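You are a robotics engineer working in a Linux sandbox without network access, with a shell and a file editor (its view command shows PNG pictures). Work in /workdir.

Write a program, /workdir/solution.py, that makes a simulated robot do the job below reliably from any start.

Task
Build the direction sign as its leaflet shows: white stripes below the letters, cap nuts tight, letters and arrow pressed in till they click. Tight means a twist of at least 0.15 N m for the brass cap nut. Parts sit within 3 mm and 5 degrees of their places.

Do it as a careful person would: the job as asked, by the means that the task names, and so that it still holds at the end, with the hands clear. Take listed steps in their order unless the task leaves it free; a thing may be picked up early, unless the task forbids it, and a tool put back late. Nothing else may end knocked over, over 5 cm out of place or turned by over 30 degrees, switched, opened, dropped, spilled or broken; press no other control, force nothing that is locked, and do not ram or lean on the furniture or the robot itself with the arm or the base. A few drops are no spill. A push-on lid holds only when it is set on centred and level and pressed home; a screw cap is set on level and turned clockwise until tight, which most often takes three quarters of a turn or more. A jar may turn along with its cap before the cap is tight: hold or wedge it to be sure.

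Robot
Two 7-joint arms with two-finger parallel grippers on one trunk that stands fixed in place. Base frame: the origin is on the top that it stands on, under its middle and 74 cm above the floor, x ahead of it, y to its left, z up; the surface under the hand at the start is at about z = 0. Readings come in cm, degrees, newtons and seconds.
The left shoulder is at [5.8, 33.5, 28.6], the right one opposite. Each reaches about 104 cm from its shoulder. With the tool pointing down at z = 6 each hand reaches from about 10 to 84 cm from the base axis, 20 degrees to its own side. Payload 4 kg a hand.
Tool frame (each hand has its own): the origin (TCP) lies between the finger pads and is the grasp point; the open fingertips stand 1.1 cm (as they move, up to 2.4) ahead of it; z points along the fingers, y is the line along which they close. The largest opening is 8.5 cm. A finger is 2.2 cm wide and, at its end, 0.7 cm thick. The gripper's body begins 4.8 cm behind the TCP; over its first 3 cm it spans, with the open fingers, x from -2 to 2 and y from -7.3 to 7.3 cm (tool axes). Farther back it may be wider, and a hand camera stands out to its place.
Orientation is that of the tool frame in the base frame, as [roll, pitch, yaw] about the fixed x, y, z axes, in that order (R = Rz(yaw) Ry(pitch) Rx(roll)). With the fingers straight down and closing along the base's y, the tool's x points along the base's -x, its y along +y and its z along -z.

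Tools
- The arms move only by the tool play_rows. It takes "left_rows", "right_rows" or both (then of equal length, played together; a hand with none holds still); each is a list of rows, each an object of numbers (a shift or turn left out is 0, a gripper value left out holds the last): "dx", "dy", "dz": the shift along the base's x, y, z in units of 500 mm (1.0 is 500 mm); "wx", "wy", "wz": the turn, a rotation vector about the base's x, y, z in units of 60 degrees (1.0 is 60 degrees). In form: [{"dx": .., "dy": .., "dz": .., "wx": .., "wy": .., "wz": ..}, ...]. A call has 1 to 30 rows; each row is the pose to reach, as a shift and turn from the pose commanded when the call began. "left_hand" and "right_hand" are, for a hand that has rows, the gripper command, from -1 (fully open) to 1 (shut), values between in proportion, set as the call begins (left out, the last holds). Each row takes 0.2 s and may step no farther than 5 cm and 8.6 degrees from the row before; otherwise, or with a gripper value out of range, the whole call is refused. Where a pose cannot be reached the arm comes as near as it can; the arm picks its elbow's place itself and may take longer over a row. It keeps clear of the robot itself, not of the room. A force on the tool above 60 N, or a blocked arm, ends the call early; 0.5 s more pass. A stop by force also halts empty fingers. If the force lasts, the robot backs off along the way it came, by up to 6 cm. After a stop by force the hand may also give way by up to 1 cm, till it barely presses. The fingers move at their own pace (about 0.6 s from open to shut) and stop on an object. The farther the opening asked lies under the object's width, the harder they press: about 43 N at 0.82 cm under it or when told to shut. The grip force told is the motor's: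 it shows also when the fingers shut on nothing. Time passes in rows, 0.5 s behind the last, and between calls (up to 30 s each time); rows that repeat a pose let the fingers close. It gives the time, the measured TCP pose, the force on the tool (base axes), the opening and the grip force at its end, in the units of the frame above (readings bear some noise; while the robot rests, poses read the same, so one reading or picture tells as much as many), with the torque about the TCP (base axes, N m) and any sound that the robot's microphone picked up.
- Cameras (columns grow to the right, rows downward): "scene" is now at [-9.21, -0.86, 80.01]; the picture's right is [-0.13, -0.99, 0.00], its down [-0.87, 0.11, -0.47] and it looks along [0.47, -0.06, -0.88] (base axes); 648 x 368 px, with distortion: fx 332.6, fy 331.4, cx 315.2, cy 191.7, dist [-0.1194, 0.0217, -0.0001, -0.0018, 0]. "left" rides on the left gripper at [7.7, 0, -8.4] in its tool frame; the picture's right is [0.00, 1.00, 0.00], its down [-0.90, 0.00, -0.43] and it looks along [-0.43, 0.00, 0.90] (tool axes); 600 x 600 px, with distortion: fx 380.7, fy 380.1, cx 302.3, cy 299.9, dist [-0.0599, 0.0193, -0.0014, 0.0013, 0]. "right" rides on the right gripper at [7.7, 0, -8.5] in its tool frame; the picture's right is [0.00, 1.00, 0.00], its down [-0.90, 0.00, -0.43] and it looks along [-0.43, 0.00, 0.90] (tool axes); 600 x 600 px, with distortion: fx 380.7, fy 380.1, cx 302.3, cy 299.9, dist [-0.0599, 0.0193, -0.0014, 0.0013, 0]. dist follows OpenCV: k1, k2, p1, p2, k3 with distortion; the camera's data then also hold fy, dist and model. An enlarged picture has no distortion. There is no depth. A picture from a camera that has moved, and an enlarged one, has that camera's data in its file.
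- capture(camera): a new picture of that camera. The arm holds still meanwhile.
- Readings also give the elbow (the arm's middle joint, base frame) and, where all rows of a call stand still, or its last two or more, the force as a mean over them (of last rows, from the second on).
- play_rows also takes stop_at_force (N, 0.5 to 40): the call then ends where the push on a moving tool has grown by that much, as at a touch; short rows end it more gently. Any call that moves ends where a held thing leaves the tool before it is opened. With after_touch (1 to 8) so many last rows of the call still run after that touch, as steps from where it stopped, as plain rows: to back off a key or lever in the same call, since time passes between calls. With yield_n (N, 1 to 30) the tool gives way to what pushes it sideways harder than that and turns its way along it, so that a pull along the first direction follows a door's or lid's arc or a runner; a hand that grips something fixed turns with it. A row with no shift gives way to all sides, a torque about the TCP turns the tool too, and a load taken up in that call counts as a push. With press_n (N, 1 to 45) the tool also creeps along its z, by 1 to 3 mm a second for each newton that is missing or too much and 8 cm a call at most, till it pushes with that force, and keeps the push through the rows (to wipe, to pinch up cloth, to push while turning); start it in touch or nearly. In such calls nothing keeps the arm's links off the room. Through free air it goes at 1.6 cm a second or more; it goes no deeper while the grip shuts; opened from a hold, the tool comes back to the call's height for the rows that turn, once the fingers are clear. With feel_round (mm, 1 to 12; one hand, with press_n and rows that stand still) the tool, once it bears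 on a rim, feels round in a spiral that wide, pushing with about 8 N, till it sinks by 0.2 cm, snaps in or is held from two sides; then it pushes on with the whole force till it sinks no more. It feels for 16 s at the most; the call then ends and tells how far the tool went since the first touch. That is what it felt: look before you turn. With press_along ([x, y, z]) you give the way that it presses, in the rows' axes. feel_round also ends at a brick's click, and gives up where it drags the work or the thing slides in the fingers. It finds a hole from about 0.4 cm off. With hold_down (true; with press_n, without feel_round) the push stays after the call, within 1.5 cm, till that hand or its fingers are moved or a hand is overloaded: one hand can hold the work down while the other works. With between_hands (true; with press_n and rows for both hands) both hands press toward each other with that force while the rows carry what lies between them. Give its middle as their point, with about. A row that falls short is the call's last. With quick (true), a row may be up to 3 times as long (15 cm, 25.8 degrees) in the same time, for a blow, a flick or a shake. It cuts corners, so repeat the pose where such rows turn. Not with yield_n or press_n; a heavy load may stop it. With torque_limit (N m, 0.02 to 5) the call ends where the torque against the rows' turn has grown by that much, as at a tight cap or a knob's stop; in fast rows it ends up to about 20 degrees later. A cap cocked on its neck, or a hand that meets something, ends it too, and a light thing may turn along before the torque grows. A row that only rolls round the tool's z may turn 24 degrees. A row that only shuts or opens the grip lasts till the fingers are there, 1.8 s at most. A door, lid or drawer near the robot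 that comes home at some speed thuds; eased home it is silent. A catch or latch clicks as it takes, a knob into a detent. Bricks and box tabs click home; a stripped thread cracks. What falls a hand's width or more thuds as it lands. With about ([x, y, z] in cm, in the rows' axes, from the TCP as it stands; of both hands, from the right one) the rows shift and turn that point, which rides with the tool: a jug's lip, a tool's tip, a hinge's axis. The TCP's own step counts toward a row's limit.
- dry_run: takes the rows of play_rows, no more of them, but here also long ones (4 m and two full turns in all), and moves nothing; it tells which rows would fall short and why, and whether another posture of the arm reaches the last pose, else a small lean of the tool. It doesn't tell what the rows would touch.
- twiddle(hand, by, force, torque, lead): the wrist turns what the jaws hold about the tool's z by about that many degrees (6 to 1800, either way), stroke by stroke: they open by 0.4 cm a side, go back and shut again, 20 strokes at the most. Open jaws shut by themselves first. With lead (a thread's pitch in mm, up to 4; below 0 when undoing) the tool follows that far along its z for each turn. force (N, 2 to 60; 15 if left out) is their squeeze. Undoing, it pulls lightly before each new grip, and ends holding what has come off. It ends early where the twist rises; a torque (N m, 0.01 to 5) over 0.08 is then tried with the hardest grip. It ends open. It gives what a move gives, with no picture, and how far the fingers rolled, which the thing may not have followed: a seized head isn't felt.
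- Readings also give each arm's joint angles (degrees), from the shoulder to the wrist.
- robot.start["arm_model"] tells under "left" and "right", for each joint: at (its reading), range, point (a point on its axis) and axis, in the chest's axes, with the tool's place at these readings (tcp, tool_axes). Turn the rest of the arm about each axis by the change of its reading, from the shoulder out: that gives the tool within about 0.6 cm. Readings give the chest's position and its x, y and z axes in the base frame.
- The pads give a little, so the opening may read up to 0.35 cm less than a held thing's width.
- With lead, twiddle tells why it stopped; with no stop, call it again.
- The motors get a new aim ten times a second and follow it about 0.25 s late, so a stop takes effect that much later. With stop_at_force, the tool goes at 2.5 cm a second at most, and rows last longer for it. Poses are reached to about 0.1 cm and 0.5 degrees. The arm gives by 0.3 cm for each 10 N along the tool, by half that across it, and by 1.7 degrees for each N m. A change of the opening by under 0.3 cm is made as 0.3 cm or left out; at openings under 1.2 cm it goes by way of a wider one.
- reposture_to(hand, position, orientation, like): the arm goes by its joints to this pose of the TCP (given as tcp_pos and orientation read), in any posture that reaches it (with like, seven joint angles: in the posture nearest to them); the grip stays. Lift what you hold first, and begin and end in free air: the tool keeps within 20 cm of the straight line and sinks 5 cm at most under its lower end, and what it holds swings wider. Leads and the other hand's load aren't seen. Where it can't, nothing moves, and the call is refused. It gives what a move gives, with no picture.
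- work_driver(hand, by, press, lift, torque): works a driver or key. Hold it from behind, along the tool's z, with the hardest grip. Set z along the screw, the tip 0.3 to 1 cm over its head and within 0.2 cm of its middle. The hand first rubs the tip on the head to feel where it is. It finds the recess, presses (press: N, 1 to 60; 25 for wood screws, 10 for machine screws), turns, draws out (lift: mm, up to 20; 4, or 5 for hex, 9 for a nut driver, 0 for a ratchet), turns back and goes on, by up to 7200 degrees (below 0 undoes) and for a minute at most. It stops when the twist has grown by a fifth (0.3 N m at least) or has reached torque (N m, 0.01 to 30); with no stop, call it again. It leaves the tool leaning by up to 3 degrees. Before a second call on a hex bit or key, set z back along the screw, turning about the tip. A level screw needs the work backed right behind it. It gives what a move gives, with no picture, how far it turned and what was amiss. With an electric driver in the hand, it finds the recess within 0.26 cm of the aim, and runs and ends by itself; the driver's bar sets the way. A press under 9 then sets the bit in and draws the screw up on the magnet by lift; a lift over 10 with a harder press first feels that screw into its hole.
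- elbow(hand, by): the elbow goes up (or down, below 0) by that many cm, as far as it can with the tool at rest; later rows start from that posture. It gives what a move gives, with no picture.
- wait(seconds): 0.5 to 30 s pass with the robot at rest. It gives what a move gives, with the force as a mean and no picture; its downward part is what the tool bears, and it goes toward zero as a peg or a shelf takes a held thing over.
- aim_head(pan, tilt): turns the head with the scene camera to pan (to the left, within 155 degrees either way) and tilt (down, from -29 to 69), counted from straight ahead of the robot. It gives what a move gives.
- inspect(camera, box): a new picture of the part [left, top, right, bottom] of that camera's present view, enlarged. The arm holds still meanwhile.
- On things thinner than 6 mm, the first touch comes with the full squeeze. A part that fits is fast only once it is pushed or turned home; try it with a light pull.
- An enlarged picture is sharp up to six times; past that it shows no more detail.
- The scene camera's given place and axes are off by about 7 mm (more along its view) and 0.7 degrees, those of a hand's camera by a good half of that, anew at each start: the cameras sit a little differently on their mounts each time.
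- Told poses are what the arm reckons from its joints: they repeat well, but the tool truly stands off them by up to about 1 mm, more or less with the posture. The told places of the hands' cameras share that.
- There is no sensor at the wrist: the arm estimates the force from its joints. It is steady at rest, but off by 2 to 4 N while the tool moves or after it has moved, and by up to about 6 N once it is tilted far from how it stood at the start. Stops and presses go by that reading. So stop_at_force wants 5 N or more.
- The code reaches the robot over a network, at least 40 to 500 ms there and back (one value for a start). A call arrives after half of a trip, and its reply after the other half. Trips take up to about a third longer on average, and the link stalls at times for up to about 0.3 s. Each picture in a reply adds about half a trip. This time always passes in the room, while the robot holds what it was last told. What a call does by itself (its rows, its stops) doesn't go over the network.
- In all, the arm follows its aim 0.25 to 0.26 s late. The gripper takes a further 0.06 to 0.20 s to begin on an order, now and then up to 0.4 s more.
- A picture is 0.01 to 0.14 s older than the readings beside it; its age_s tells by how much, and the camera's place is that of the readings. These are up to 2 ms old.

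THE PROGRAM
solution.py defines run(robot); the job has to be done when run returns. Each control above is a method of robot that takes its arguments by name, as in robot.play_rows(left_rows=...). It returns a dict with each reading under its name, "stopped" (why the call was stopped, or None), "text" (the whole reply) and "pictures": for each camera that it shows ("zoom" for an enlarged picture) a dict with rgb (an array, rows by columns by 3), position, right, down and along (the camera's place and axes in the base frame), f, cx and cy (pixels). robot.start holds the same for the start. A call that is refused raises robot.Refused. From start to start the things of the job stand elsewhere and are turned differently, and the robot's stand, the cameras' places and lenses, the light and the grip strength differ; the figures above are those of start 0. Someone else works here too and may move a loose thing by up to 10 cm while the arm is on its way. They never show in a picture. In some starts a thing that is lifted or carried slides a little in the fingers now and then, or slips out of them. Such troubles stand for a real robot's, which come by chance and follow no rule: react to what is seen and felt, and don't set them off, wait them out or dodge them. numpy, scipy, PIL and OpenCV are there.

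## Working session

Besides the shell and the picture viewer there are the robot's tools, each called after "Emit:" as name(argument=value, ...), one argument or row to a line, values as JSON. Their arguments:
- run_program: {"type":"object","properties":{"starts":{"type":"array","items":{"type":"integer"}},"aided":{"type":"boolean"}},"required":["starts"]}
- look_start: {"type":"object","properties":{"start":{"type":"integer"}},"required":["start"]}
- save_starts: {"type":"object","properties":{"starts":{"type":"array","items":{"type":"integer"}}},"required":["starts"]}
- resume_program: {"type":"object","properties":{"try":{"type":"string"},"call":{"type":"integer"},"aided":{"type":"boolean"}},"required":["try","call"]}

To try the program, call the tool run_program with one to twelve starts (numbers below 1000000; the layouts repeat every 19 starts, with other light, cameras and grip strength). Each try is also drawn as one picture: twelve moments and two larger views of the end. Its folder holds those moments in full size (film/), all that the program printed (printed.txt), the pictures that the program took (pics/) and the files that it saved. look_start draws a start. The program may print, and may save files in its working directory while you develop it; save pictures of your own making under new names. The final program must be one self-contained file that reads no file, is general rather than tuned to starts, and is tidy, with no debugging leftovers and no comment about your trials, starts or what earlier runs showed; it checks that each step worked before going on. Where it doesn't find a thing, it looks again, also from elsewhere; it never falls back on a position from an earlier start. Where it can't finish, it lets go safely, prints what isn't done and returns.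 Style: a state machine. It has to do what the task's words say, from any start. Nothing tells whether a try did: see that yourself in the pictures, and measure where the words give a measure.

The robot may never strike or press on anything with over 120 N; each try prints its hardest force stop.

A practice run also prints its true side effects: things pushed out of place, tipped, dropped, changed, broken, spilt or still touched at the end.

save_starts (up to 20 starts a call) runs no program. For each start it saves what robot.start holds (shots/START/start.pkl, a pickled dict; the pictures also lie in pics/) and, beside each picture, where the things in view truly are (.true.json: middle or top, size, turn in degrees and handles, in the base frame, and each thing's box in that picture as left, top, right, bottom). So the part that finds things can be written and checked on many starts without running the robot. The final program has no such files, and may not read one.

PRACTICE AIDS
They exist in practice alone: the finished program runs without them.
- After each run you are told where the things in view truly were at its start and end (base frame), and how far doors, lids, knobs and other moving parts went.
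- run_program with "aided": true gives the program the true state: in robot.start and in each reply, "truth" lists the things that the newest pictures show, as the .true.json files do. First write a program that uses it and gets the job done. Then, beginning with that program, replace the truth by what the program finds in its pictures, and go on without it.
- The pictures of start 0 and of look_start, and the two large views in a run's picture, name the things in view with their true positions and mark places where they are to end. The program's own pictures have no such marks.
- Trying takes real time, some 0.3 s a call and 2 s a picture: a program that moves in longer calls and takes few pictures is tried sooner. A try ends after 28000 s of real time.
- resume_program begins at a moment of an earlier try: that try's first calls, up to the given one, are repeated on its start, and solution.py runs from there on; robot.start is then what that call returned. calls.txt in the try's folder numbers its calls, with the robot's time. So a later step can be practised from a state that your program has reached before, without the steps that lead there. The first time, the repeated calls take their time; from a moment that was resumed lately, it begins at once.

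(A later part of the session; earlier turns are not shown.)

```bash
cd /workdir && cat src/70_eyes.py src/60_finding.py && cat dev/q19.py dev/plan2.py
```

```text
# ---------------------------------------------------------------- looking

# The furniture, from the middle of the wooden board that is screwed to the table.
TABLE_CORNERS = ((-42.6, -93.5), (37.7, 32.0))
RESTS = {"green": (0.4, -62.0), "blue": (0.4, -71.0)}
# Yaw, tilt, distance and step aside of the views from which a hand camera is calibrated.
CALIBRATION_VIEWS = [(0, 13, 40, 0)] + [(*view, aside) for view in ((0, 13, 30), (60, -8, 26), (125, 24, 27), (10, 34, 24), (-55, -8, 28), (-120, 20, 25))
                                        for aside in (-9, 9)]
HEAD_AIMS = ((-10, 66), (-25, 60), (10, 60), (-10, 50))


class Eyes:
    """Keeps the bench and the room up to date from pictures."""

    def __init__(self, body, bench):
        self.body, self.bench, self.room = body, bench, body.room
        self.grid = self.unseen = None

    def wide_views(self):
        """Pictures from the head with the arms out of the way, one aim after the other."""
        for hand in HANDS:
            self.body.park(hand)
        for pan, tilt in HEAD_AIMS:
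            self.body.aim_head(pan, tilt)
            yield self.body.picture("scene")

    def find_room(self):
        first = self.body.covered(copy.copy(self.body.cameras["scene"].first))
        for picture in itertools.chain([first], self.wide_views()):
            board = find_large("board", picture, Room(), (-5, -90), (80, 80))
            if board is not None:
                self.set_board(board)
                self.room.leaflet = find_leaflet(picture, self.room)
                if self.room.leaflet is not None:
                    return
        raise Trouble("the wooden board and the leaflet were not found")

    def set_board(self, frame):
        self.room.table = tuple(frame[:2, 3] + corner for corner in TABLE_CORNERS)
        self.bench.fixtures = [Part("board", frame)] + [
            Part("rest", shift(*frame[:2, 3]) @ shift(x + along, y)) for x, y in RESTS.values() for along in (-10.3, 10.3)]

    def find_plate(self):
        slats = [part.kind for part in self.bench.built if part.kind in ROW_ACROSS]
        for picture in self.wide_views():
            frame = find_large("plate", picture, self.room, *self.room.table, slats)
            if frame is not None:
                self.set_plate(frame)
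                return
        raise Trouble("the backplate was not found")

    def set_plate(self, frame):
        """The plate looks the same both ways round: it keeps the way that it had, or is read from the robot's side."""
        way = self.bench.plate.frame[:3, 0] if self.bench.plate else (0.2, -1, 0)
        level = shift(*frame[:2, 3]) @ spin(z=heading(frame))
        self.bench.plate = Part("plate", level if level[:3, 0] @ way > 0 else level @ spin(z=180))

    def set_slats(self, picture, low, high):
        """Finds the loose slats anew that a picture shows between two corners. The head sees them only roughly."""
        for colour in ROW_ACROSS:
            frame = find_large(colour, picture, self.room, low, high) if self.bench.free_seats(colour) else None
            if frame is None or picture.camera.name == "scene" and any(
                    angle_between(known.frame[:3, 3] - picture.eye, frame[:3, 3] - picture.eye) < 1 for known in self.bench.of_kind(colour)):
                continue
            self.bench.loose = [part for part in self.bench.loose if part.kind != colour] + [Part(colour, frame)]

    def hand_view(self, hand, point, away, yaws, tilts, aside=0.0):
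        """Goes to the first of the viewpoints that the hand reaches with ease; tells whether there was one."""
        options = []
        for yaw, tilt in itertools.product(yaws, tilts):
            tool = self.body.viewpoint(hand, point, away, yaw, tilt) @ shift(y=aside)
            posture, cost = self.body.reach(hand, [tool], TRAVEL_FLOOR)
            if posture is not None and self.body.foreseen(hand, tool, posture).shows(point[None], grow=2).all():
                options.append((cost + 0.05 * len(options), hand, tool))
                if cost < 1 and self.go_to_any(options[-1:]):
                    return True
        return self.go_to_any(options) is not None

    def go_to_any(self, options):
        """Takes a hand to the cheapest of some poses that it finds a way to; returns that hand, or None."""
        for _, hand, tool in sorted(options, key=lambda option: option[0])[:4]:
            with contextlib.suppress(NoWay):
                self.body.travel(hand, tool)
                return hand
        return None

    def calibrate(self, hand, kinds, middle):
        """Finds the hand camera's true place from views of large things from several sides; returns those things."""
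        camera = self.body.cameras[hand]
        outward = math.degrees(math.atan2(*(middle - self.body.arms[hand].shoulder)[1::-1]))
        for _ in range(3):
            pictures = []
            for yaw, tilt, away, aside in CALIBRATION_VIEWS:
                yaws, tilts = outward + yaw * np.array([1, 0.8, 0.6, 0.4]), (tilt, (tilt + 13) / 2, 13)
                if self.hand_view(hand, middle, away, yaws, tilts, aside):
                    pictures.append(self.body.picture(hand))
            camera.correction = np.eye(4)
            parts = [Part(kind, find_large(kind, first, self.room, middle[:2] - 32, middle[:2] + 32)) for kind in kinds for first in pictures[:1]]
            parts = [part for part in parts if part.frame is not None]
            if not parts:
                continue
            frames = adjust([(part.shape, part.frame, np.array((3, 3, 0.1, 0.1, 0.1, 5))) for part in parts], pictures,
                            (0.8, 0.6, 0.4, 0.3, 0.2, 0.13, 0.08, 0.05, 0.04, 0.03), camera)
            parts = [Part(part.kind, frame) for part, frame in zip(parts, frames)]
            shares = [max(support(part.shape, part.frame, [picture]) for part in parts) for picture in pictures]
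            DEBUG("calibrated", hand, twist_between(np.eye(4), camera.correction), [part.frame[:3, 3].round(2).tolist() for part in parts], np.round(shares, 2))
            if len(pictures) >= 7 and min(shares) > 0.4:
                return parts
            middle = np.mean([part.middle for part in parts], axis=0)
        raise Trouble(f"the {hand} camera could not be calibrated")

    def calibrate_head(self, anchors):
        """Finds the head camera's true place from large things whose poses the hand cameras have given."""
        camera, wide = self.body.cameras["scene"], next(self.wide_views())
        camera.correction = np.eye(4)
        points, pixels = [], []
        for part in anchors:
            seen = find_large(part.kind, wide, self.room, part.middle[:2] - 22, part.middle[:2] + 22)
            if seen is not None and distance(seen, part.frame) < 6:
                corners = part.shape.corners[part.shape.corners[:, 2] > 0]
                points.append(apply(part.frame, corners))
                pixels.append(wide.project(apply(seen if seen[:3, 0] @ part.frame[:3, 0] > 0 else seen @ spin(z=180), corners)))

        def misfit(twist):
            camera.correction = twisted(np.eye(4), twist)
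            return np.concatenate([twist / 0.7] + [(wide.project(known) - shown).ravel() for known, shown in zip(points, pixels)])

        misfit(least_squares(misfit, np.zeros(6), loss="soft_l1").x)
        DEBUG("head", len(points), twist_between(np.eye(4), camera.correction), np.abs(misfit(twist_between(np.eye(4), camera.correction))[6:]).max(initial=0).round(2))

    def tiles(self):
        """Enlarged pictures from the head that cover the table."""
        wide = next(self.wide_views())
        pixels = wide.project(self.grid)
        size = np.array(wide.rgb.shape[1::-1])
        pixels = pixels[wide.shows(self.grid)]
        low, high, tile = np.maximum(pixels.min(axis=0) - 8, 0), np.minimum(pixels.max(axis=0) + 8, size), size // 3
        counts = np.ceil((high - low - 32) / (tile - 32)).astype(int)
        corners = itertools.product(*(np.linspace(low[k], high[k] - tile[k], counts[k]) for k in (0, 1)))
        return [self.body.picture("scene", (*corner, *(corner + tile))) for corner in map(np.array, corners)
                if (box_gap(pixels, corner + 10, corner + tile - 10) < 0).any()]

    def set_up(self):
        """Finds the room, calibrates the cameras and finds the parts."""
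        self.find_room()
        board, = self.calibrate("left", ["board"], self.bench.fixtures[0].middle)
        self.set_board(board.frame)
        self.bench.loose = self.calibrate("right", list(RESTS), board.middle + (*np.mean(list(RESTS.values()), axis=0), 0))
        self.calibrate_head([board] + self.bench.loose)
        x, y = np.meshgrid(*(np.arange(low + 2, high - 1, 2.0) for low, high in zip(*self.room.table)))
        grid = np.c_[x.ravel(), y.ravel(), np.ones(x.size)]
        near = np.min([np.linalg.norm(grid[:, :2] - arm.shoulder[:2], axis=1) for arm in self.body.arms.values()], axis=0)
        self.grid = grid[(near < 80) & (near > 5) & (np.linalg.norm(grid[:, :2], axis=1) > 5) & (self.room.gap(grid) > -1)]
        self.survey()

    def survey(self):
        """Looks over the whole table from the head."""
        self.find_plate()
        wide = next(self.wide_views())
        wide.cover = []
        leaflet = find_leaflet(wide, self.room)
        self.room.leaflet = self.room.leaflet if leaflet is None else leaflet
        self.set_slats(self.body.covered(wide), *self.room.table)
        self.unseen = np.ones(len(self.grid), bool)
        done = []
        for picture in self.tiles():
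            done += self.update(picture, keep=done)

    def update(self, picture, middle=None, radius=40.0, keep=()):
        """Finds the small parts anew that a picture shows in full, round a point; returns them."""
        shown = self.grid[picture.shows(self.grid)]
        if middle is not None:
            shown = shown[np.abs(shown - middle)[:, :2].max(axis=1) < radius]
        if len(shown) < 4:
            return []
        low, high = shown[:, :2].min(axis=0) - 3, shown[:, :2].max(axis=0) + 3
        ring = np.pad(circle(1, corners=10), ((0, 0), (0, 1)))

        def in_view(points, margin):
            round_about = (points[:, None] + margin * ring).reshape(-1, 3)
            clear = picture.shows(round_about, grow=0.5) & (box_gap(round_about[:, :2], low, high) < 0)
            return clear.reshape(len(points), -1).all(axis=1)

        self.bench.loose = [part for part in self.bench.loose if part.kind not in KIT or part in keep
                            or not in_view(part.middle[None], part.shape.radius + 0.8)[0]]
        found = Spotter(picture, self.bench, self.room, low, high).parts(self.bench.wanted())
        self.bench.loose += found
        self.unseen &= ~in_view(self.grid, 3.0)
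        DEBUG("seen", picture.camera.name, *[(part.kind, part.middle.round(1).tolist(), round(part.worth, 2)) for part in found])
        return found

    def hunt(self, kind):
        """The loose parts of a kind. If none is known, looks where no picture has shown the table, then over the
        whole table from the head, and at last everywhere from close by."""
        if not self.search(kind):
            self.survey()
            if not self.search(kind):
                self.unseen[:] = True
                self.search(kind)
        return self.bench.of_kind(kind)

    def search(self, kind):
        """Looks with the hand cameras at the unseen places until a part of the kind is found."""
        for _ in range(40):
            if self.bench.of_kind(kind) or not self.unseen.any():
                break
            cells = self.grid[self.unseen]
            weights = np.exp(-0.5 * (np.linalg.norm(cells - self.bench.plate.middle, axis=1) / 30) ** 2)
            crowd = np.exp(-0.5 * np.sum((cells[:, None] - cells) ** 2, axis=2) / 3 ** 2) @ weights
            target = cells[crowd.argmax()]
            options = []
            for hand, yaw, tilt in itertools.product(HANDS, range(0, 360, 45), (13, -15, 35)):
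                tool = self.body.viewpoint(hand, target, 32, yaw, tilt)
                posture, cost = self.body.reach(hand, [tool], TRAVEL_FLOOR)
                if posture is not None:
                    shown = self.body.foreseen(hand, tool, posture).shows(cells, grow=2.5)
                    shown &= np.linalg.norm(cells - target, axis=1) < 20
                    cost += np.abs(posture - self.body.posture(hand)).max() / 100
                    options += [(-weights[shown].sum() / (6 + cost), hand, tool)] * bool(shown[crowd.argmax()])
            hand = self.go_to_any(options)
            if hand:
                picture = self.body.picture(hand)
                if kind in ROW_ACROSS:
                    self.set_slats(picture, target[:2] - 35, target[:2] + 35)
                self.update(picture, target, 26, keep=list(self.bench.loose))
            self.unseen &= np.linalg.norm(self.grid - target, axis=1) > 4
        return self.bench.of_kind(kind)

# ---------------------------------------------------------------- finding the large things

def likeness(kind, bluer, greener, brighter):
    """From 0 to 1, how much colours, taken relative to the table's, look like a kind of thing."""
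    if kind == "green":
        return ramp(greener, 0.15, 0.4) * ramp(greener - bluer, -0.25, -0.05)
    if kind == "blue":
        return ramp(bluer, 0.5, 0.8) * ramp(bluer - greener, 0.25, 0.45)
    if kind == "board":
        return ramp(greener, -0.08, -0.18)
    if kind == "nut":
        return ramp(bluer, -0.4, -0.7) * ramp(greener - 0.3 * bluer, -0.1, -0.02)
    grey = ramp(bluer, 0.04, 0.12) * ramp(bluer, 0.65, 0.5) * ramp(greener, 0.35, 0.25)
    return grey * ramp(brighter, -0.1, -0.4) if kind == "plate" else grey


def best_patch(plan, evidence, length, width, yaws):
    """The rectangle that stands out most from the rim round it, and by how much, up to 1."""
    signed = ((2 * evidence - 1) * plan.visible).astype(np.float32)
    half = math.ceil((math.hypot(length, width) / 2 + 2.5) * plan.scale)
    offsets = np.stack(np.meshgrid(*[np.arange(-half, half + 1) / plan.scale] * 2), axis=-1)
    best = (-1.0, None)
    for yaw in yaws:
        gaps = box_gap(offsets @ turn((0, 0, yaw))[:2, :2], (-length / 2, -width / 2), (length / 2, width / 2))
        inside = ramp(gaps * plan.scale, 0.5, -0.5)
        rim = (gaps < 1.5) - inside
        kernel = (inside / inside.sum() - rim / rim.sum()) / 2
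        _, score, _, pixel = cv2.minMaxLoc(cv2.filter2D(signed, -1, kernel, borderType=cv2.BORDER_CONSTANT))
        if score > best[0]:
            best = (score, pose(plan.places(pixel) * (1, 1, 0)) @ spin(z=yaw))
    return best


def table_cells(plan, room):
    """Cells that most likely show the bare table."""
    cells = plan.visible & (room.on_table(plan.cells) if room.table else box_gap(plan.cells, (0, -40, -9), (50, 40, 9)) < 0)
    if cells.sum() < 50:
        return cells
    bluer, greener, brighter = plan.colours
    cells &= (greener > -0.2) & (greener < 0.15) & (brighter > np.percentile(brighter[cells], 80) - 0.7)
    counts, bins = np.histogram(bluer[cells], np.arange(-0.8, 0.3, 0.02))
    return cells & (np.abs(bluer - bins[np.convolve(counts, (1, 2, 3, 2, 1), "same").argmax()]) < 0.08)


def find_large(kind, picture, room, low, high, bearing=()):
    """The pose of the board, the plate or a slat that lies between two corners, or None.
    It may bear things of other kinds."""
    shape, slat = SHAPES[kind], kind in ROW_ACROSS
    plan = Plan(picture, low, high, REST_TOP * slat + shape.top, 2.5)
    table = table_cells(plan, room)
    if not table.any():
        return None
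    colours = plan.unlike(table)
    glare = 0.55 * likeness("white", *colours) * ramp(colours[2], -0.7, -0.4)
    evidence = np.max([likeness(name, *colours) for name in (kind, *bearing)] + [glare] * (kind != "board"), axis=0)
    yaws = (0,) if kind == "board" else range(-180, 0, 3)
    score, frame = best_patch(plan, evidence, *(shape.high - shape.low)[:2], yaws)
    DEBUG("large", kind, round(score, 2))
    if score < 0.5:
        return None
    ways = [shift(z=REST_TOP * slat) @ frame @ spin(z=yaw) for yaw in (0, 180)[:1 + slat]]
    found, share = max((fit(shape, way, [picture], LEVEL, (0.4, 0.3, 0.2, 0.1, 0.05)) for way in ways), key=lambda way: way[1])
    if slat and share < 0.6:        # it may have left its rests and lie at any height and slant
        for way, level in itertools.product(ways, (0, 1.5, 3, 4.5)):
            ray = way[:3, 3] - picture.eye
            other, better = fit(shape, pose(ray * (level - REST_TOP) / ray[2]) @ way, [picture], (3, 3, 1, 5, 5, 5),
                                (0.8, 0.6, 0.4, 0.3, 0.2, 0.1, 0.05))
            if better > share + 0.1:
                found, share = other, better - 0.1
    DEBUG("large fit", kind, found[:3, 3].round(1), round(heading(found)), round(angle_between(found[:3, 2], UP), 1), round(share, 2))
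    return found


def find_leaflet(picture, room):
    """The frame in the middle of the leaflet's foot, or None."""
    low, high = room.table
    plan = Plan(picture, (15, low[1]), high, 0.0, 2.5)
    bluer, greener, brighter = plan.unlike(table_cells(plan, room))
    paper = ramp(bluer, 0.03, 0.09) * ramp(bluer, 0.45, 0.35) * ramp(brighter, -0.6, -0.35)
    signed = ((2 * paper - 1) * plan.visible).astype(np.float32)
    offsets = np.stack(np.meshgrid(*[np.arange(-62, 63) / plan.scale] * 2), axis=-1)
    best = (0.4, None)
    for yaw in np.arange(-30, 30.1, 1.5):
        x, y = np.moveaxis(offsets @ turn((0, 0, yaw))[:2, :2], -1, 0)
        sheet = (x > 0) & (x < 2.5) & (np.abs(y) < LEAFLET_WIDTH / 2)
        rim = (x > -1.5) & (x < 2.5) & (np.abs(y) < LEAFLET_WIDTH / 2 + 2) & ~sheet
        kernel = (sheet / sheet.sum() - rim / rim.sum()) / 2
        _, score, _, pixel = cv2.minMaxLoc(cv2.filter2D(signed, -1, kernel, borderType=cv2.BORDER_CONSTANT))
        if score > best[0]:
            best = (score, pose(plan.places(pixel)) @ spin(z=yaw))
    DEBUG("leaflet", round(best[0], 2))
    return best[1]
from plan2 import *
for s in (1,6,12):
  b,be,e=world(s)
  def room(plate):
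    out=[]
    for seat in seats('nut'):
        c=[]
        for hand,yaw in itertools.product(HANDS,range(0,360,30)):
            tool=pointing_down(apply(plate,seat[:3,3])+(0,0,2.7),yaw)
            c.append(b.reach(hand,[shift(z=HOVER)@tool]+[tool@spin(z=a) for a in range(0,136,27)],opening=3)[1])
        out.append((int(np.isfinite(c).sum()),round(min(c),1)))
    return out
  print(s,room(be.plate.frame))
  for stud in STUDS: print('  ',stud,room(be.plate.frame@shift(*4.2*unit(stud))))
from t import *
import sys,glob,sol
sol.DEBUG_LEVEL=0
NAME={'standoff barrel':'barrel','brass cap nut':'nut','white pinned arrow':'arrow','green sign slat':'green','blue sign slat':'blue','dark sign backplate':'plate',**{f'white letter {k.lower()}':k for k in 'EXITWC'}}
class FR:
    class Refused(Exception): pass
    def __init__(s,st): s.start=st
def world(s):
    st=pickle.load(open(f'../shots/{s}/start.pkl','rb')); b=Body(FR(st)); be=Bench(); e=Eyes(b,be); T={}
    for f in glob.glob(f'../shots/{s}/pics/*.true.json'):
        j=json.load(open(f))
        for t in (j if isinstance(j,list) else j['things']):
            if t['name'] in NAME: T[(NAME[t['name']],*t['centre'])]=t
    g=[k for k in T if k[0]=='green'][0]; e.set_board(shift(g[1]-0.5,g[2]+62))
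    b.room.leaflet=find_leaflet(b.covered(copy.copy(b.cameras['scene'].first)),b.room)
    for (k,x,y,z),t in T.items():
        if k=='plate': e.set_plate(shift(x,y)@spin(z=t['yaw'])); assert abs((heading(be.plate.frame)-t['yaw']+90)%180-90)<1; be.yaws=(round(heading(be.plate.frame)),t['yaw'])
        elif k in ROW_ACROSS: be.loose.append(Part(k,shift(x,y,1.6)))
        else:
            w=min(LYING[k][0],key=lambda w:abs(angle_between(w[:3,2],UP)-t.get('tilt',0)))
            be.loose.append(Part(k,shift(x,y,0.6*(z>1.5))@spin(z=t['yaw']-(heading(w) if k!='I' else 0))@w))
    return b,be,e
def go(s):
    b,be,e=world(s); out=[]; t0=time.time()
    for kind in ORDER:
        while be.free_seats(kind):
            ps=be.of_kind(kind); seat=be.free_seats(kind)[0]
            if ps:
                p=ps[0]
                for k in range(3):
                    try: tr,final=Planner(b,be,p,np.zeros((0,3))).plan([be.plate.frame@x for x in be.free_seats(kind)],kind=='nut',0.57*(kind=='I'))
                    except Trouble as ex: out.append(f"!!{kind}{p.middle[:2].round()}"); break
                    g=tr.grasp
                    if not final or tr.cost>4 or kind=='I' or g.quality<0.5: out.append(f"{kind}{'' if final else '>'}{p.middle[:2].round().astype(int)}c{tr.cost:.1f}w{g.width}a{g.angle}q{g.quality:.2f}")
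                    if final: seat=min(be.free_seats(kind),key=lambda x:distance(be.plate.frame@x,tr.goal)); break
                    p.frame=tr.goal
                be.loose.remove(p)
            be.built.append(Part(kind,seat))
    print(s,be.yaws,b.room.leaflet is not None,*out,round(time.time()-t0),flush=True)
if __name__=='__main__':
    for s in map(int,sys.argv[1:]): go(s)
```

```bash
cd /workdir && cat src/45_fitting.py src/62_small.py
```

```text
# ---------------------------------------------------------------- fitting shapes to pictures

FREE = (5, 5, 5, 60, 60, 60)                # how far a fit may leave its guess: x, y, z and the turns about them
LEVEL = (5, 5, 0.1, 0.3, 0.3, 60)
COARSE_TO_FINE = (0.3, 0.2, 0.13, 0.08, 0.05, 0.03, 0.02)


class Edges:
    """The colour edges that a picture shows near the edges of a shape at a pose."""

    def __init__(self, picture, shape, frame, reach, cover=()):
        self.picture = picture
        local, directions = shape.edges_seen_from(apply(inverse(frame), picture.eye))
        points = apply(frame, local)
        pixels = picture.project(points)
        along = (picture.project(points + 0.01 * directions @ frame[:3, :3].T) - pixels) * 100
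        self.scale = picture.scale(points.mean(axis=0)) if len(points) else 1.0
        keep = picture.shows(points, cover) & (np.linalg.norm(along, axis=1) > 0.25 * self.scale)
        self.local, self.pixels, along = local[keep], pixels[keep], unit(along[keep])
        self.normals = along[:, ::-1] * (1, -1)
        self.lengthwise = np.abs(directions[keep, 0]) > 0.9
        self.width = max(reach * self.scale, 0.7)
        if not len(self.local):
            self.offsets = self.strengths = np.zeros((0, 1))
            return
        step = max(0.5, self.width / 6)
        offsets = np.arange(-17, 18) * step
        lines = self.pixels[:, None] + offsets[:, None] * self.normals[:, None]
        blur = float(np.clip(step, 1.0, 2.5))
        colours = sum(picture.sample(lines + k * blur * along[:, None], blur) for k in (-1.5, 0, 1.5)) / 3
        slope = np.linalg.norm(colours[:, 2:] - colours[:, :-2], axis=2) / (2 * step) * math.hypot(blur, 0.8)
        before, peak, after = slope[:, :-2], slope[:, 1:-1], slope[:, 2:]
        self.offsets = offsets[2:-2] + step * np.clip((after - before) / np.maximum(2 * (2 * peak - before - after), 1e-9), -0.5, 0.5)
        faint = 1.25 + 0.025 * colours[:, 2:-2].mean(axis=2)
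        self.strengths = np.where((peak >= before) & (peak > after), peak ** 2 / (peak ** 2 + faint ** 2), 0)

    def match(self, frame):
        """The points, how far the picture's edges lie from them in pixels, and how sure that is."""
        points = apply(frame, self.local)
        moved = np.sum((self.picture.project(points) - self.pixels) * self.normals, axis=1)
        apart = self.offsets - moved[:, None]
        weights = self.strengths * np.exp(-0.5 * (apart / self.width) ** 2)
        total = weights.sum(axis=1)
        return points, (weights * apart).sum(axis=1) / np.maximum(total, 1e-9), np.minimum(total, 1)

    def slopes(self, points):
        """How the points' pixels move along the normals as the points move."""
        view = self.picture.frame
        local = apply(inverse(view), points)
        across = self.normals * self.picture.focal / local[:, 2:]
        return np.c_[across, -np.sum(across * local[:, :2], axis=1) / local[:, 2]] @ view[:3, :3].T


def twist_rows(slopes, points, frame):
    """Slopes by a shift and a turn in a frame's own axes."""
    rotation = frame[:3, :3]
    return np.c_[slopes @ rotation, np.cross(points - frame[:3, 3], slopes) @ rotation * math.pi / 180]


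def twist_between(first, second):
    change = inverse(first) @ second
    return np.r_[change[:3, 3], np.degrees(cv2.Rodrigues(change[:3, :3])[0][:, 0])]


def twisted(frame, twist):
    return frame @ pose(twist[:3], turn(twist[3:]))


def adjust(items, pictures, reaches=COARSE_TO_FINE, camera=None, cover=()):
    """Fits (shape, guess, freedom) items to the pictures, and with them a camera's correction if one
    is given. Returns the poses."""
    guesses = [guess for _, guess, _ in items] + ([np.eye(4)] if camera else [])
    frames = guesses[:len(items)] + ([camera.correction] if camera else [])
    stiffness = 1 / np.concatenate([freedom for _, _, freedom in items] + ([(1, 1, 1, 1, 1, 1)] if camera else [])) ** 2
    for reach in reaches:
        found = [(k, Edges(picture, item[0], frames[k], reach, cover)) for k, item in enumerate(items) for picture in pictures]
        for _ in range(3):
            normal = np.diag(stiffness)
            pull = -stiffness * np.concatenate([twist_between(*pair) for pair in zip(guesses, frames)])
            for k, edges in found:
                points, apart, sure = edges.match(frames[k])
                slopes = edges.slopes(points)
                rows = np.zeros((len(points), len(pull)))
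                rows[:, 6 * k:6 * k + 6] = twist_rows(slopes, points, frames[k])
                if camera:
                    rows[:, -6:] = -twist_rows(slopes, points, edges.picture.frame)
                weights = sure / (1.5 * edges.width) ** 2
                normal += rows.T @ (rows * weights[:, None])
                pull += rows.T @ (apart * weights)
            change = np.linalg.solve(normal, pull).reshape(-1, 6)
            frames = [twisted(frame, twist) for frame, twist in zip(frames, change)]
            if camera:
                camera.correction = frames[-1]
    return frames[:len(items)]


def support(shape, frame, pictures, cover=(), reach=0.03):
    """How much of a shape's edges the pictures bear out, from 0 to 1."""
    shares = []
    for picture in pictures:
        sure = Edges(picture, shape, frame, reach, cover).match(frame)[2]
        shares.append(sure.sum() / max(len(sure), 25))
    return float(np.mean(shares))


def firm_support(shape, frame, pictures, cover=()):
    """The support of the edges along a long shape or that of the others, whichever is less."""
    edges = [Edges(picture, shape, frame, 0.04, cover) for picture in pictures]
    sure = np.concatenate([found.match(frame)[2] for found in edges])
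    lengthwise = np.concatenate([found.lengthwise for found in edges])
    return min(sure[group].sum() / max(group.sum(), 12) for group in (lengthwise, ~lengthwise))


def merit(shape, frame, pictures, cover=()):
    """The edge points that the pictures bear out, less the ones that they do not; for comparing poses."""
    return sum(np.sum(2 * Edges(picture, shape, frame, 0.025, cover).match(frame)[2] - 1.2) for picture in pictures)


def fit(shape, guess, pictures, freedom=FREE, reaches=COARSE_TO_FINE, cover=()):
    frame, = adjust([(shape, guess, np.array(freedom, float))], pictures, reaches, cover=cover)
    return frame, support(shape, frame, pictures, cover)


class Turned:
    """The edges of a shape that lies turned and shifted in its frame."""

    def __init__(self, shape, way):
        self.shape, self.way = shape, way

    def edges_seen_from(self, eye):
        points, directions = self.shape.edges_seen_from(apply(inverse(self.way), eye))
        return apply(self.way, points), directions @ self.way[:3, :3].T


def fit_lying(shape, guess, pictures, reaches, cover=(), rise=0.01):
    """Fits a shape that may slide and turn on its support, but keeps its slant."""
    level = pose(apply(guess, shape.middle))
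    way = inverse(level) @ guess
    level, share = fit(Turned(shape, way), level, pictures, (1, 1, rise, 0.1, 0.1, 30), reaches, cover)
    return level @ way, share


# ---------------------------------------------------------------- finding the small parts

def lying_poses(kind):
    """The ways that a part can lie, with its middle over the origin: the usual, the leaning and the rare ones."""
    shape = SHAPES[kind]

    def resting(down):
        axis = np.cross(down, -UP) if abs(down[2]) < 0.9999 else np.array([0, 1.0, 0])
        frame = spin(*unit(axis) * angle_between(down, -UP)) @ shift(*-shape.middle)
        return shift(z=-apply(frame, shape.corners)[:, 2].min()) @ frame

    if kind in ROUND:
        return [resting(-UP)], [], [resting(np.array([1.0, 0, 0]))]
    hull, weight = ConvexHull(shape.corners).equations, shape.filling.mean(axis=0)
    downs = [-UP]
    for plane in hull:
        foot = weight - (plane[:3] @ weight + plane[3]) * plane[:3]
        if (hull[:, :3] @ foot + hull[:, 3]).max() < 0.005 and all(angle_between(plane[:3], down) > 8 for down in downs):
            downs.append(plane[:3])
    usual = [abs(down[0]) > 0.9 if kind == "I" else down[2] < -0.9 for down in downs]
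    upright = np.array([1.0, 0, 0]) if kind == "I" else -UP
    leaning = [turn(upright * lean) @ turn((0, 27, 0)) @ upright for lean in range(0, 360, 45)]
    return ([resting(down) for down, often in zip(downs, usual) if often], [resting(down) for down in leaning],
            [resting(down) for down, often in zip(downs, usual) if not often])


LYING = {kind: lying_poses(kind) for kind in KIT}


def resting_places(part, frame, eye, bench):
    """The poses along the line of sight in which a part rests on the table, on a thing or with its pins in a thing."""
    ray = unit(apply(frame, part.shape.middle) - eye)
    points = apply(frame, part.shape.edges[:, :3])
    steps = -points[:, 2].min() / ray[2] - np.arange(0, 7, 0.1)
    gaps = bench.gap(points + steps[:, None, None] * ray, part, 0.5)
    rests = [steps[0]] * bool(gaps[0].min() > -0.45)
    upright = part.kind in LETTERS and frame[2, 2] > 0.99
    for bearing in (gaps, gaps[:, :len(part.shape.prisms[0].edges)])[:1 + upright]:
        touching = np.flatnonzero(bearing[:-1].min(axis=1) < 0)
        if len(touching) and (touching[-1] > 3 or not rests):
            rests.append(steps[touching[-1]] - 0.05)
    return [pose(ray * step) @ frame for step in rests]


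def stable_near(kind, frame):
    """The stable poses, with the middle in the same place, that a letter's pose is not far from."""
    middle, poses = apply(frame, SHAPES[kind].middle), []
    for way in LYING[kind][0] + LYING[kind][2]:
        up = frame[:3, :3] @ way[2, :3]
        if angle_between(up, UP) < 35:
            poses.append(pose(middle) @ spin(*unit(np.cross(up, UP)) * angle_between(up, UP)) @ pose(-middle) @ frame)
    return poses


class Spotter:
    """Looks for small parts in one picture."""

    def __init__(self, picture, bench, room, low, high):
        self.picture, self.bench = picture, bench
        self.plan = plan = Plan(picture, low, high, 1.0, 8)
        self.open = plan.visible & room.on_table(plan.cells, -2)
        outside = plan.refined(picture.inside(picture.project(plan.coarse), 4)) < 0.6
        self.border = cv2.dilate(outside.astype(np.uint8), np.ones((7, 7)), borderValue=1) > 0
        table = table_cells(plan, room)
        if table.sum() < 200:
            self.open[:] = False
            table = ~self.open
        colours = plan.unlike(table)
        dark = ~plan.clear_of([(part.shape, part.frame) for part in bench.loose if part.kind in ROW_ACROSS] + bench.sign()[:1], 0.3)
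        white = likeness("white", *colours) * np.where(dark, ramp(colours[2], -0.35, -0.1), 1)
        brass = cv2.morphologyEx(likeness("nut", *colours), cv2.MORPH_CLOSE, np.ones((9, 9)))
        self.evidence = {"white": white.astype(np.float32), "brass": brass.astype(np.float32)}
        for part in bench.loose + bench.fitted() + bench.studs():
            if part.kind in ROW_ACROSS:
                self.explain(SHAPES["stripe"], part.frame)
            else:
                self.explain(part.shape, part.frame)

    def outline(self, shape, frame):
        """The cells that a part covers, as a small mask and the place of its corner."""
        pixels = np.round(self.plan.pixels(apply(frame, shape.skin))).astype(int)
        corner = pixels.min(axis=0) - 1
        mask = np.zeros(pixels.max(axis=0)[::-1] - corner[::-1] + 2, np.uint8)
        mask[pixels[:, 1] - corner[1], pixels[:, 0] - corner[0]] = 1
        return cv2.morphologyEx(mask, cv2.MORPH_CLOSE, np.ones((3, 3)), borderValue=0), corner

    def cells(self, shape, frame):
        mask, corner = self.outline(shape, frame)
        return cv2.warpAffine(mask, np.float32([(1, 0, corner[0]), (0, 1, corner[1])]), self.open.shape[::-1])

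    def explain(self, shape, frame):
        covered = cv2.dilate(self.cells(shape, frame), np.ones((7, 7))) > 0
        for evidence in self.evidence.values():
            evidence[covered] = np.minimum(evidence[covered], 0.45)

    def blobs(self):
        """Middles and colours of the patches that nothing explains and that show as a whole, the largest first."""
        found = []
        for colour, evidence in self.evidence.items():
            mask = cv2.morphologyEx((evidence > 0.5).astype(np.uint8), cv2.MORPH_OPEN, np.ones((4, 4)))
            count, labels, stats, middles = cv2.connectedComponentsWithStats(mask)
            for k in range(1, count):
                area = stats[k, cv2.CC_STAT_AREA] / self.plan.scale ** 2
                if 1.2 < area < 70 and self.open[labels == k].mean() > 0.6 and not self.border[labels == k].any():
                    found.append((area, colour, stats[k, :4], self.plan.places(middles[k])))
        return sorted(found, key=lambda blob: -blob[0])

    def guesses(self, kinds, colour, box, middle, rarity):
        """Poses whose outlines match a patch, the best first."""
        left, top = np.maximum(box[:2] - 14, 0)
        window = 2 * self.evidence[colour][top:box[1] + box[3] + 14, left:box[0] + box[2] + 14] - 1
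        window = cv2.copyMakeBorder(window, *[24] * 4, cv2.BORDER_CONSTANT, value=-1)
        found = []
        for kind in kinds:
            for way in LYING[kind][rarity]:
                for yaw in (0,) if kind in ROUND and not rarity else range(0, 360, 12):
                    frame = pose(middle * (1, 1, 0)) @ spin(z=yaw) @ way
                    mask, corner = self.outline(SHAPES[kind], frame)
                    if mask.shape[0] <= window.shape[0] and mask.shape[1] <= window.shape[1]:
                        _, score, _, pixel = cv2.minMaxLoc(cv2.matchTemplate(window, mask.astype(np.float32), cv2.TM_CCORR))
                        moved = (np.array(pixel) + (left - 24, top - 24) - corner) / self.plan.scale
                        found.append((score, kind, shift(*moved) @ frame))
        chosen = []
        for score, kind, frame in sorted(found, key=lambda guess: -guess[0]):
            alike = [other for name, other in chosen if name == kind]
            if len(alike) < 3 and not any(np.linalg.norm(twist_between(other, same)[3:]) < 30
                                          for other in alike for same in equivalents(kind, frame)):
                chosen.append((kind, frame))
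                if len(chosen) == 5:
                    break
        return chosen

    def judged(self, kind, frame, patch, leaning, weight):
        """A part fitted to the picture; its worth tells how well it explains a patch, from 0 to 1."""
        part, (area, colour) = Part(kind, frame, 0.0), patch[:2]
        reaches, eye = (0.2, 0.13, 0.08, 0.05, 0.03), self.picture.eye
        fits = [fit(part.shape, guess, [self.picture], (1, 1, 0.3, 15, 15, 30), reaches) if leaning
                else fit_lying(part.shape, guess, [self.picture], reaches) for guess in resting_places(part, frame, eye, self.bench)]
        frame, edges = max(fits, key=lambda way: way[1] - 0.03 * apply(way[0], part.shape.middle)[2], default=(frame, 0))
        part.frame = min(resting_places(part, frame, eye, self.bench), key=lambda place: distance(place, frame), default=frame)
        filled = self.evidence[colour][(self.cells(part.shape, frame) > 0) & self.open]
        full = min(1.0, filled.sum() / max(len(filled), 1) / (0.9 if kind in LETTERS else 0.7))
        DEBUG("   judge", kind, part.middle.round(1), round(heading(frame)), round(angle_between(frame[:3, 2], UP)), round(edges, 2), round(full, 2), np.sum(filled > .5) / 64, level=3)
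        share = min(1.0, np.sum(filled > 0.5) / self.plan.scale ** 2 / area)
        points = apply(part.frame, part.shape.edges[:, :3])
        if leaning and share > 0.8 and not (self.bench.gap(points, part) < np.minimum(points[:, 2] - 0.01, 0.4)).any():
            weight *= 0.8       # there is nothing to lean on
        if edges > (0.3 if kind == "barrel" else 0.45) and full > 0.6:
            part.worth = weight * edges * full ** 2 * share
        return part

    def identify(self, kinds, patch):
        """The part that explains a patch best, or None. Rarer ways to lie are tried only if the usual ones fit badly."""
        tried, best = [], None
        for rarity, weight in enumerate((1, 0.9, 0.7)):
            for kind, frame in self.guesses(kinds, *patch[1:], rarity):
                tried.append(self.judged(kind, frame, patch, rarity == 1, weight))
                if tried[-1].worth > 0.85:
                    return tried[-1]
            best = max(tried, key=lambda part: part.worth, default=None)
            if best and best.kind in LETTERS and rarity < 2:
                tried += [self.judged(best.kind, frame, patch, False, weight) for frame in stable_near(best.kind, best.frame)]
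                tried.append(self.judged(best.kind, best.frame, patch, True, 0.9))
                best = max(tried, key=lambda part: part.worth)
            if best and best.worth > 0.55:
                break
        return best if best and best.worth > 0.22 else None

    def parts(self, kinds):
        """The parts of these kinds that the picture shows, apart from the ones explained before."""
        found, hopeless = [], []
        while True:
            blobs = [blob for blob in self.blobs() if not any(np.array_equal(blob[2], box) for box in hopeless)]
            if not blobs:
                return found
            _, colour, box, _ = blobs[0]
            DEBUG("  blob", colour, blobs[0][3].round(1), round(blobs[0][0], 1), level=2)
            best = self.identify([kind for kind in kinds if (kind == "nut") == (colour == "brass")], blobs[0])
            DEBUG("  ->", best and (best.kind, round(best.worth, 2)), level=2)
            if best:
                found.append(best)
                self.explain(best.shape, best.frame)
            else:
                hopeless.append(box)
```

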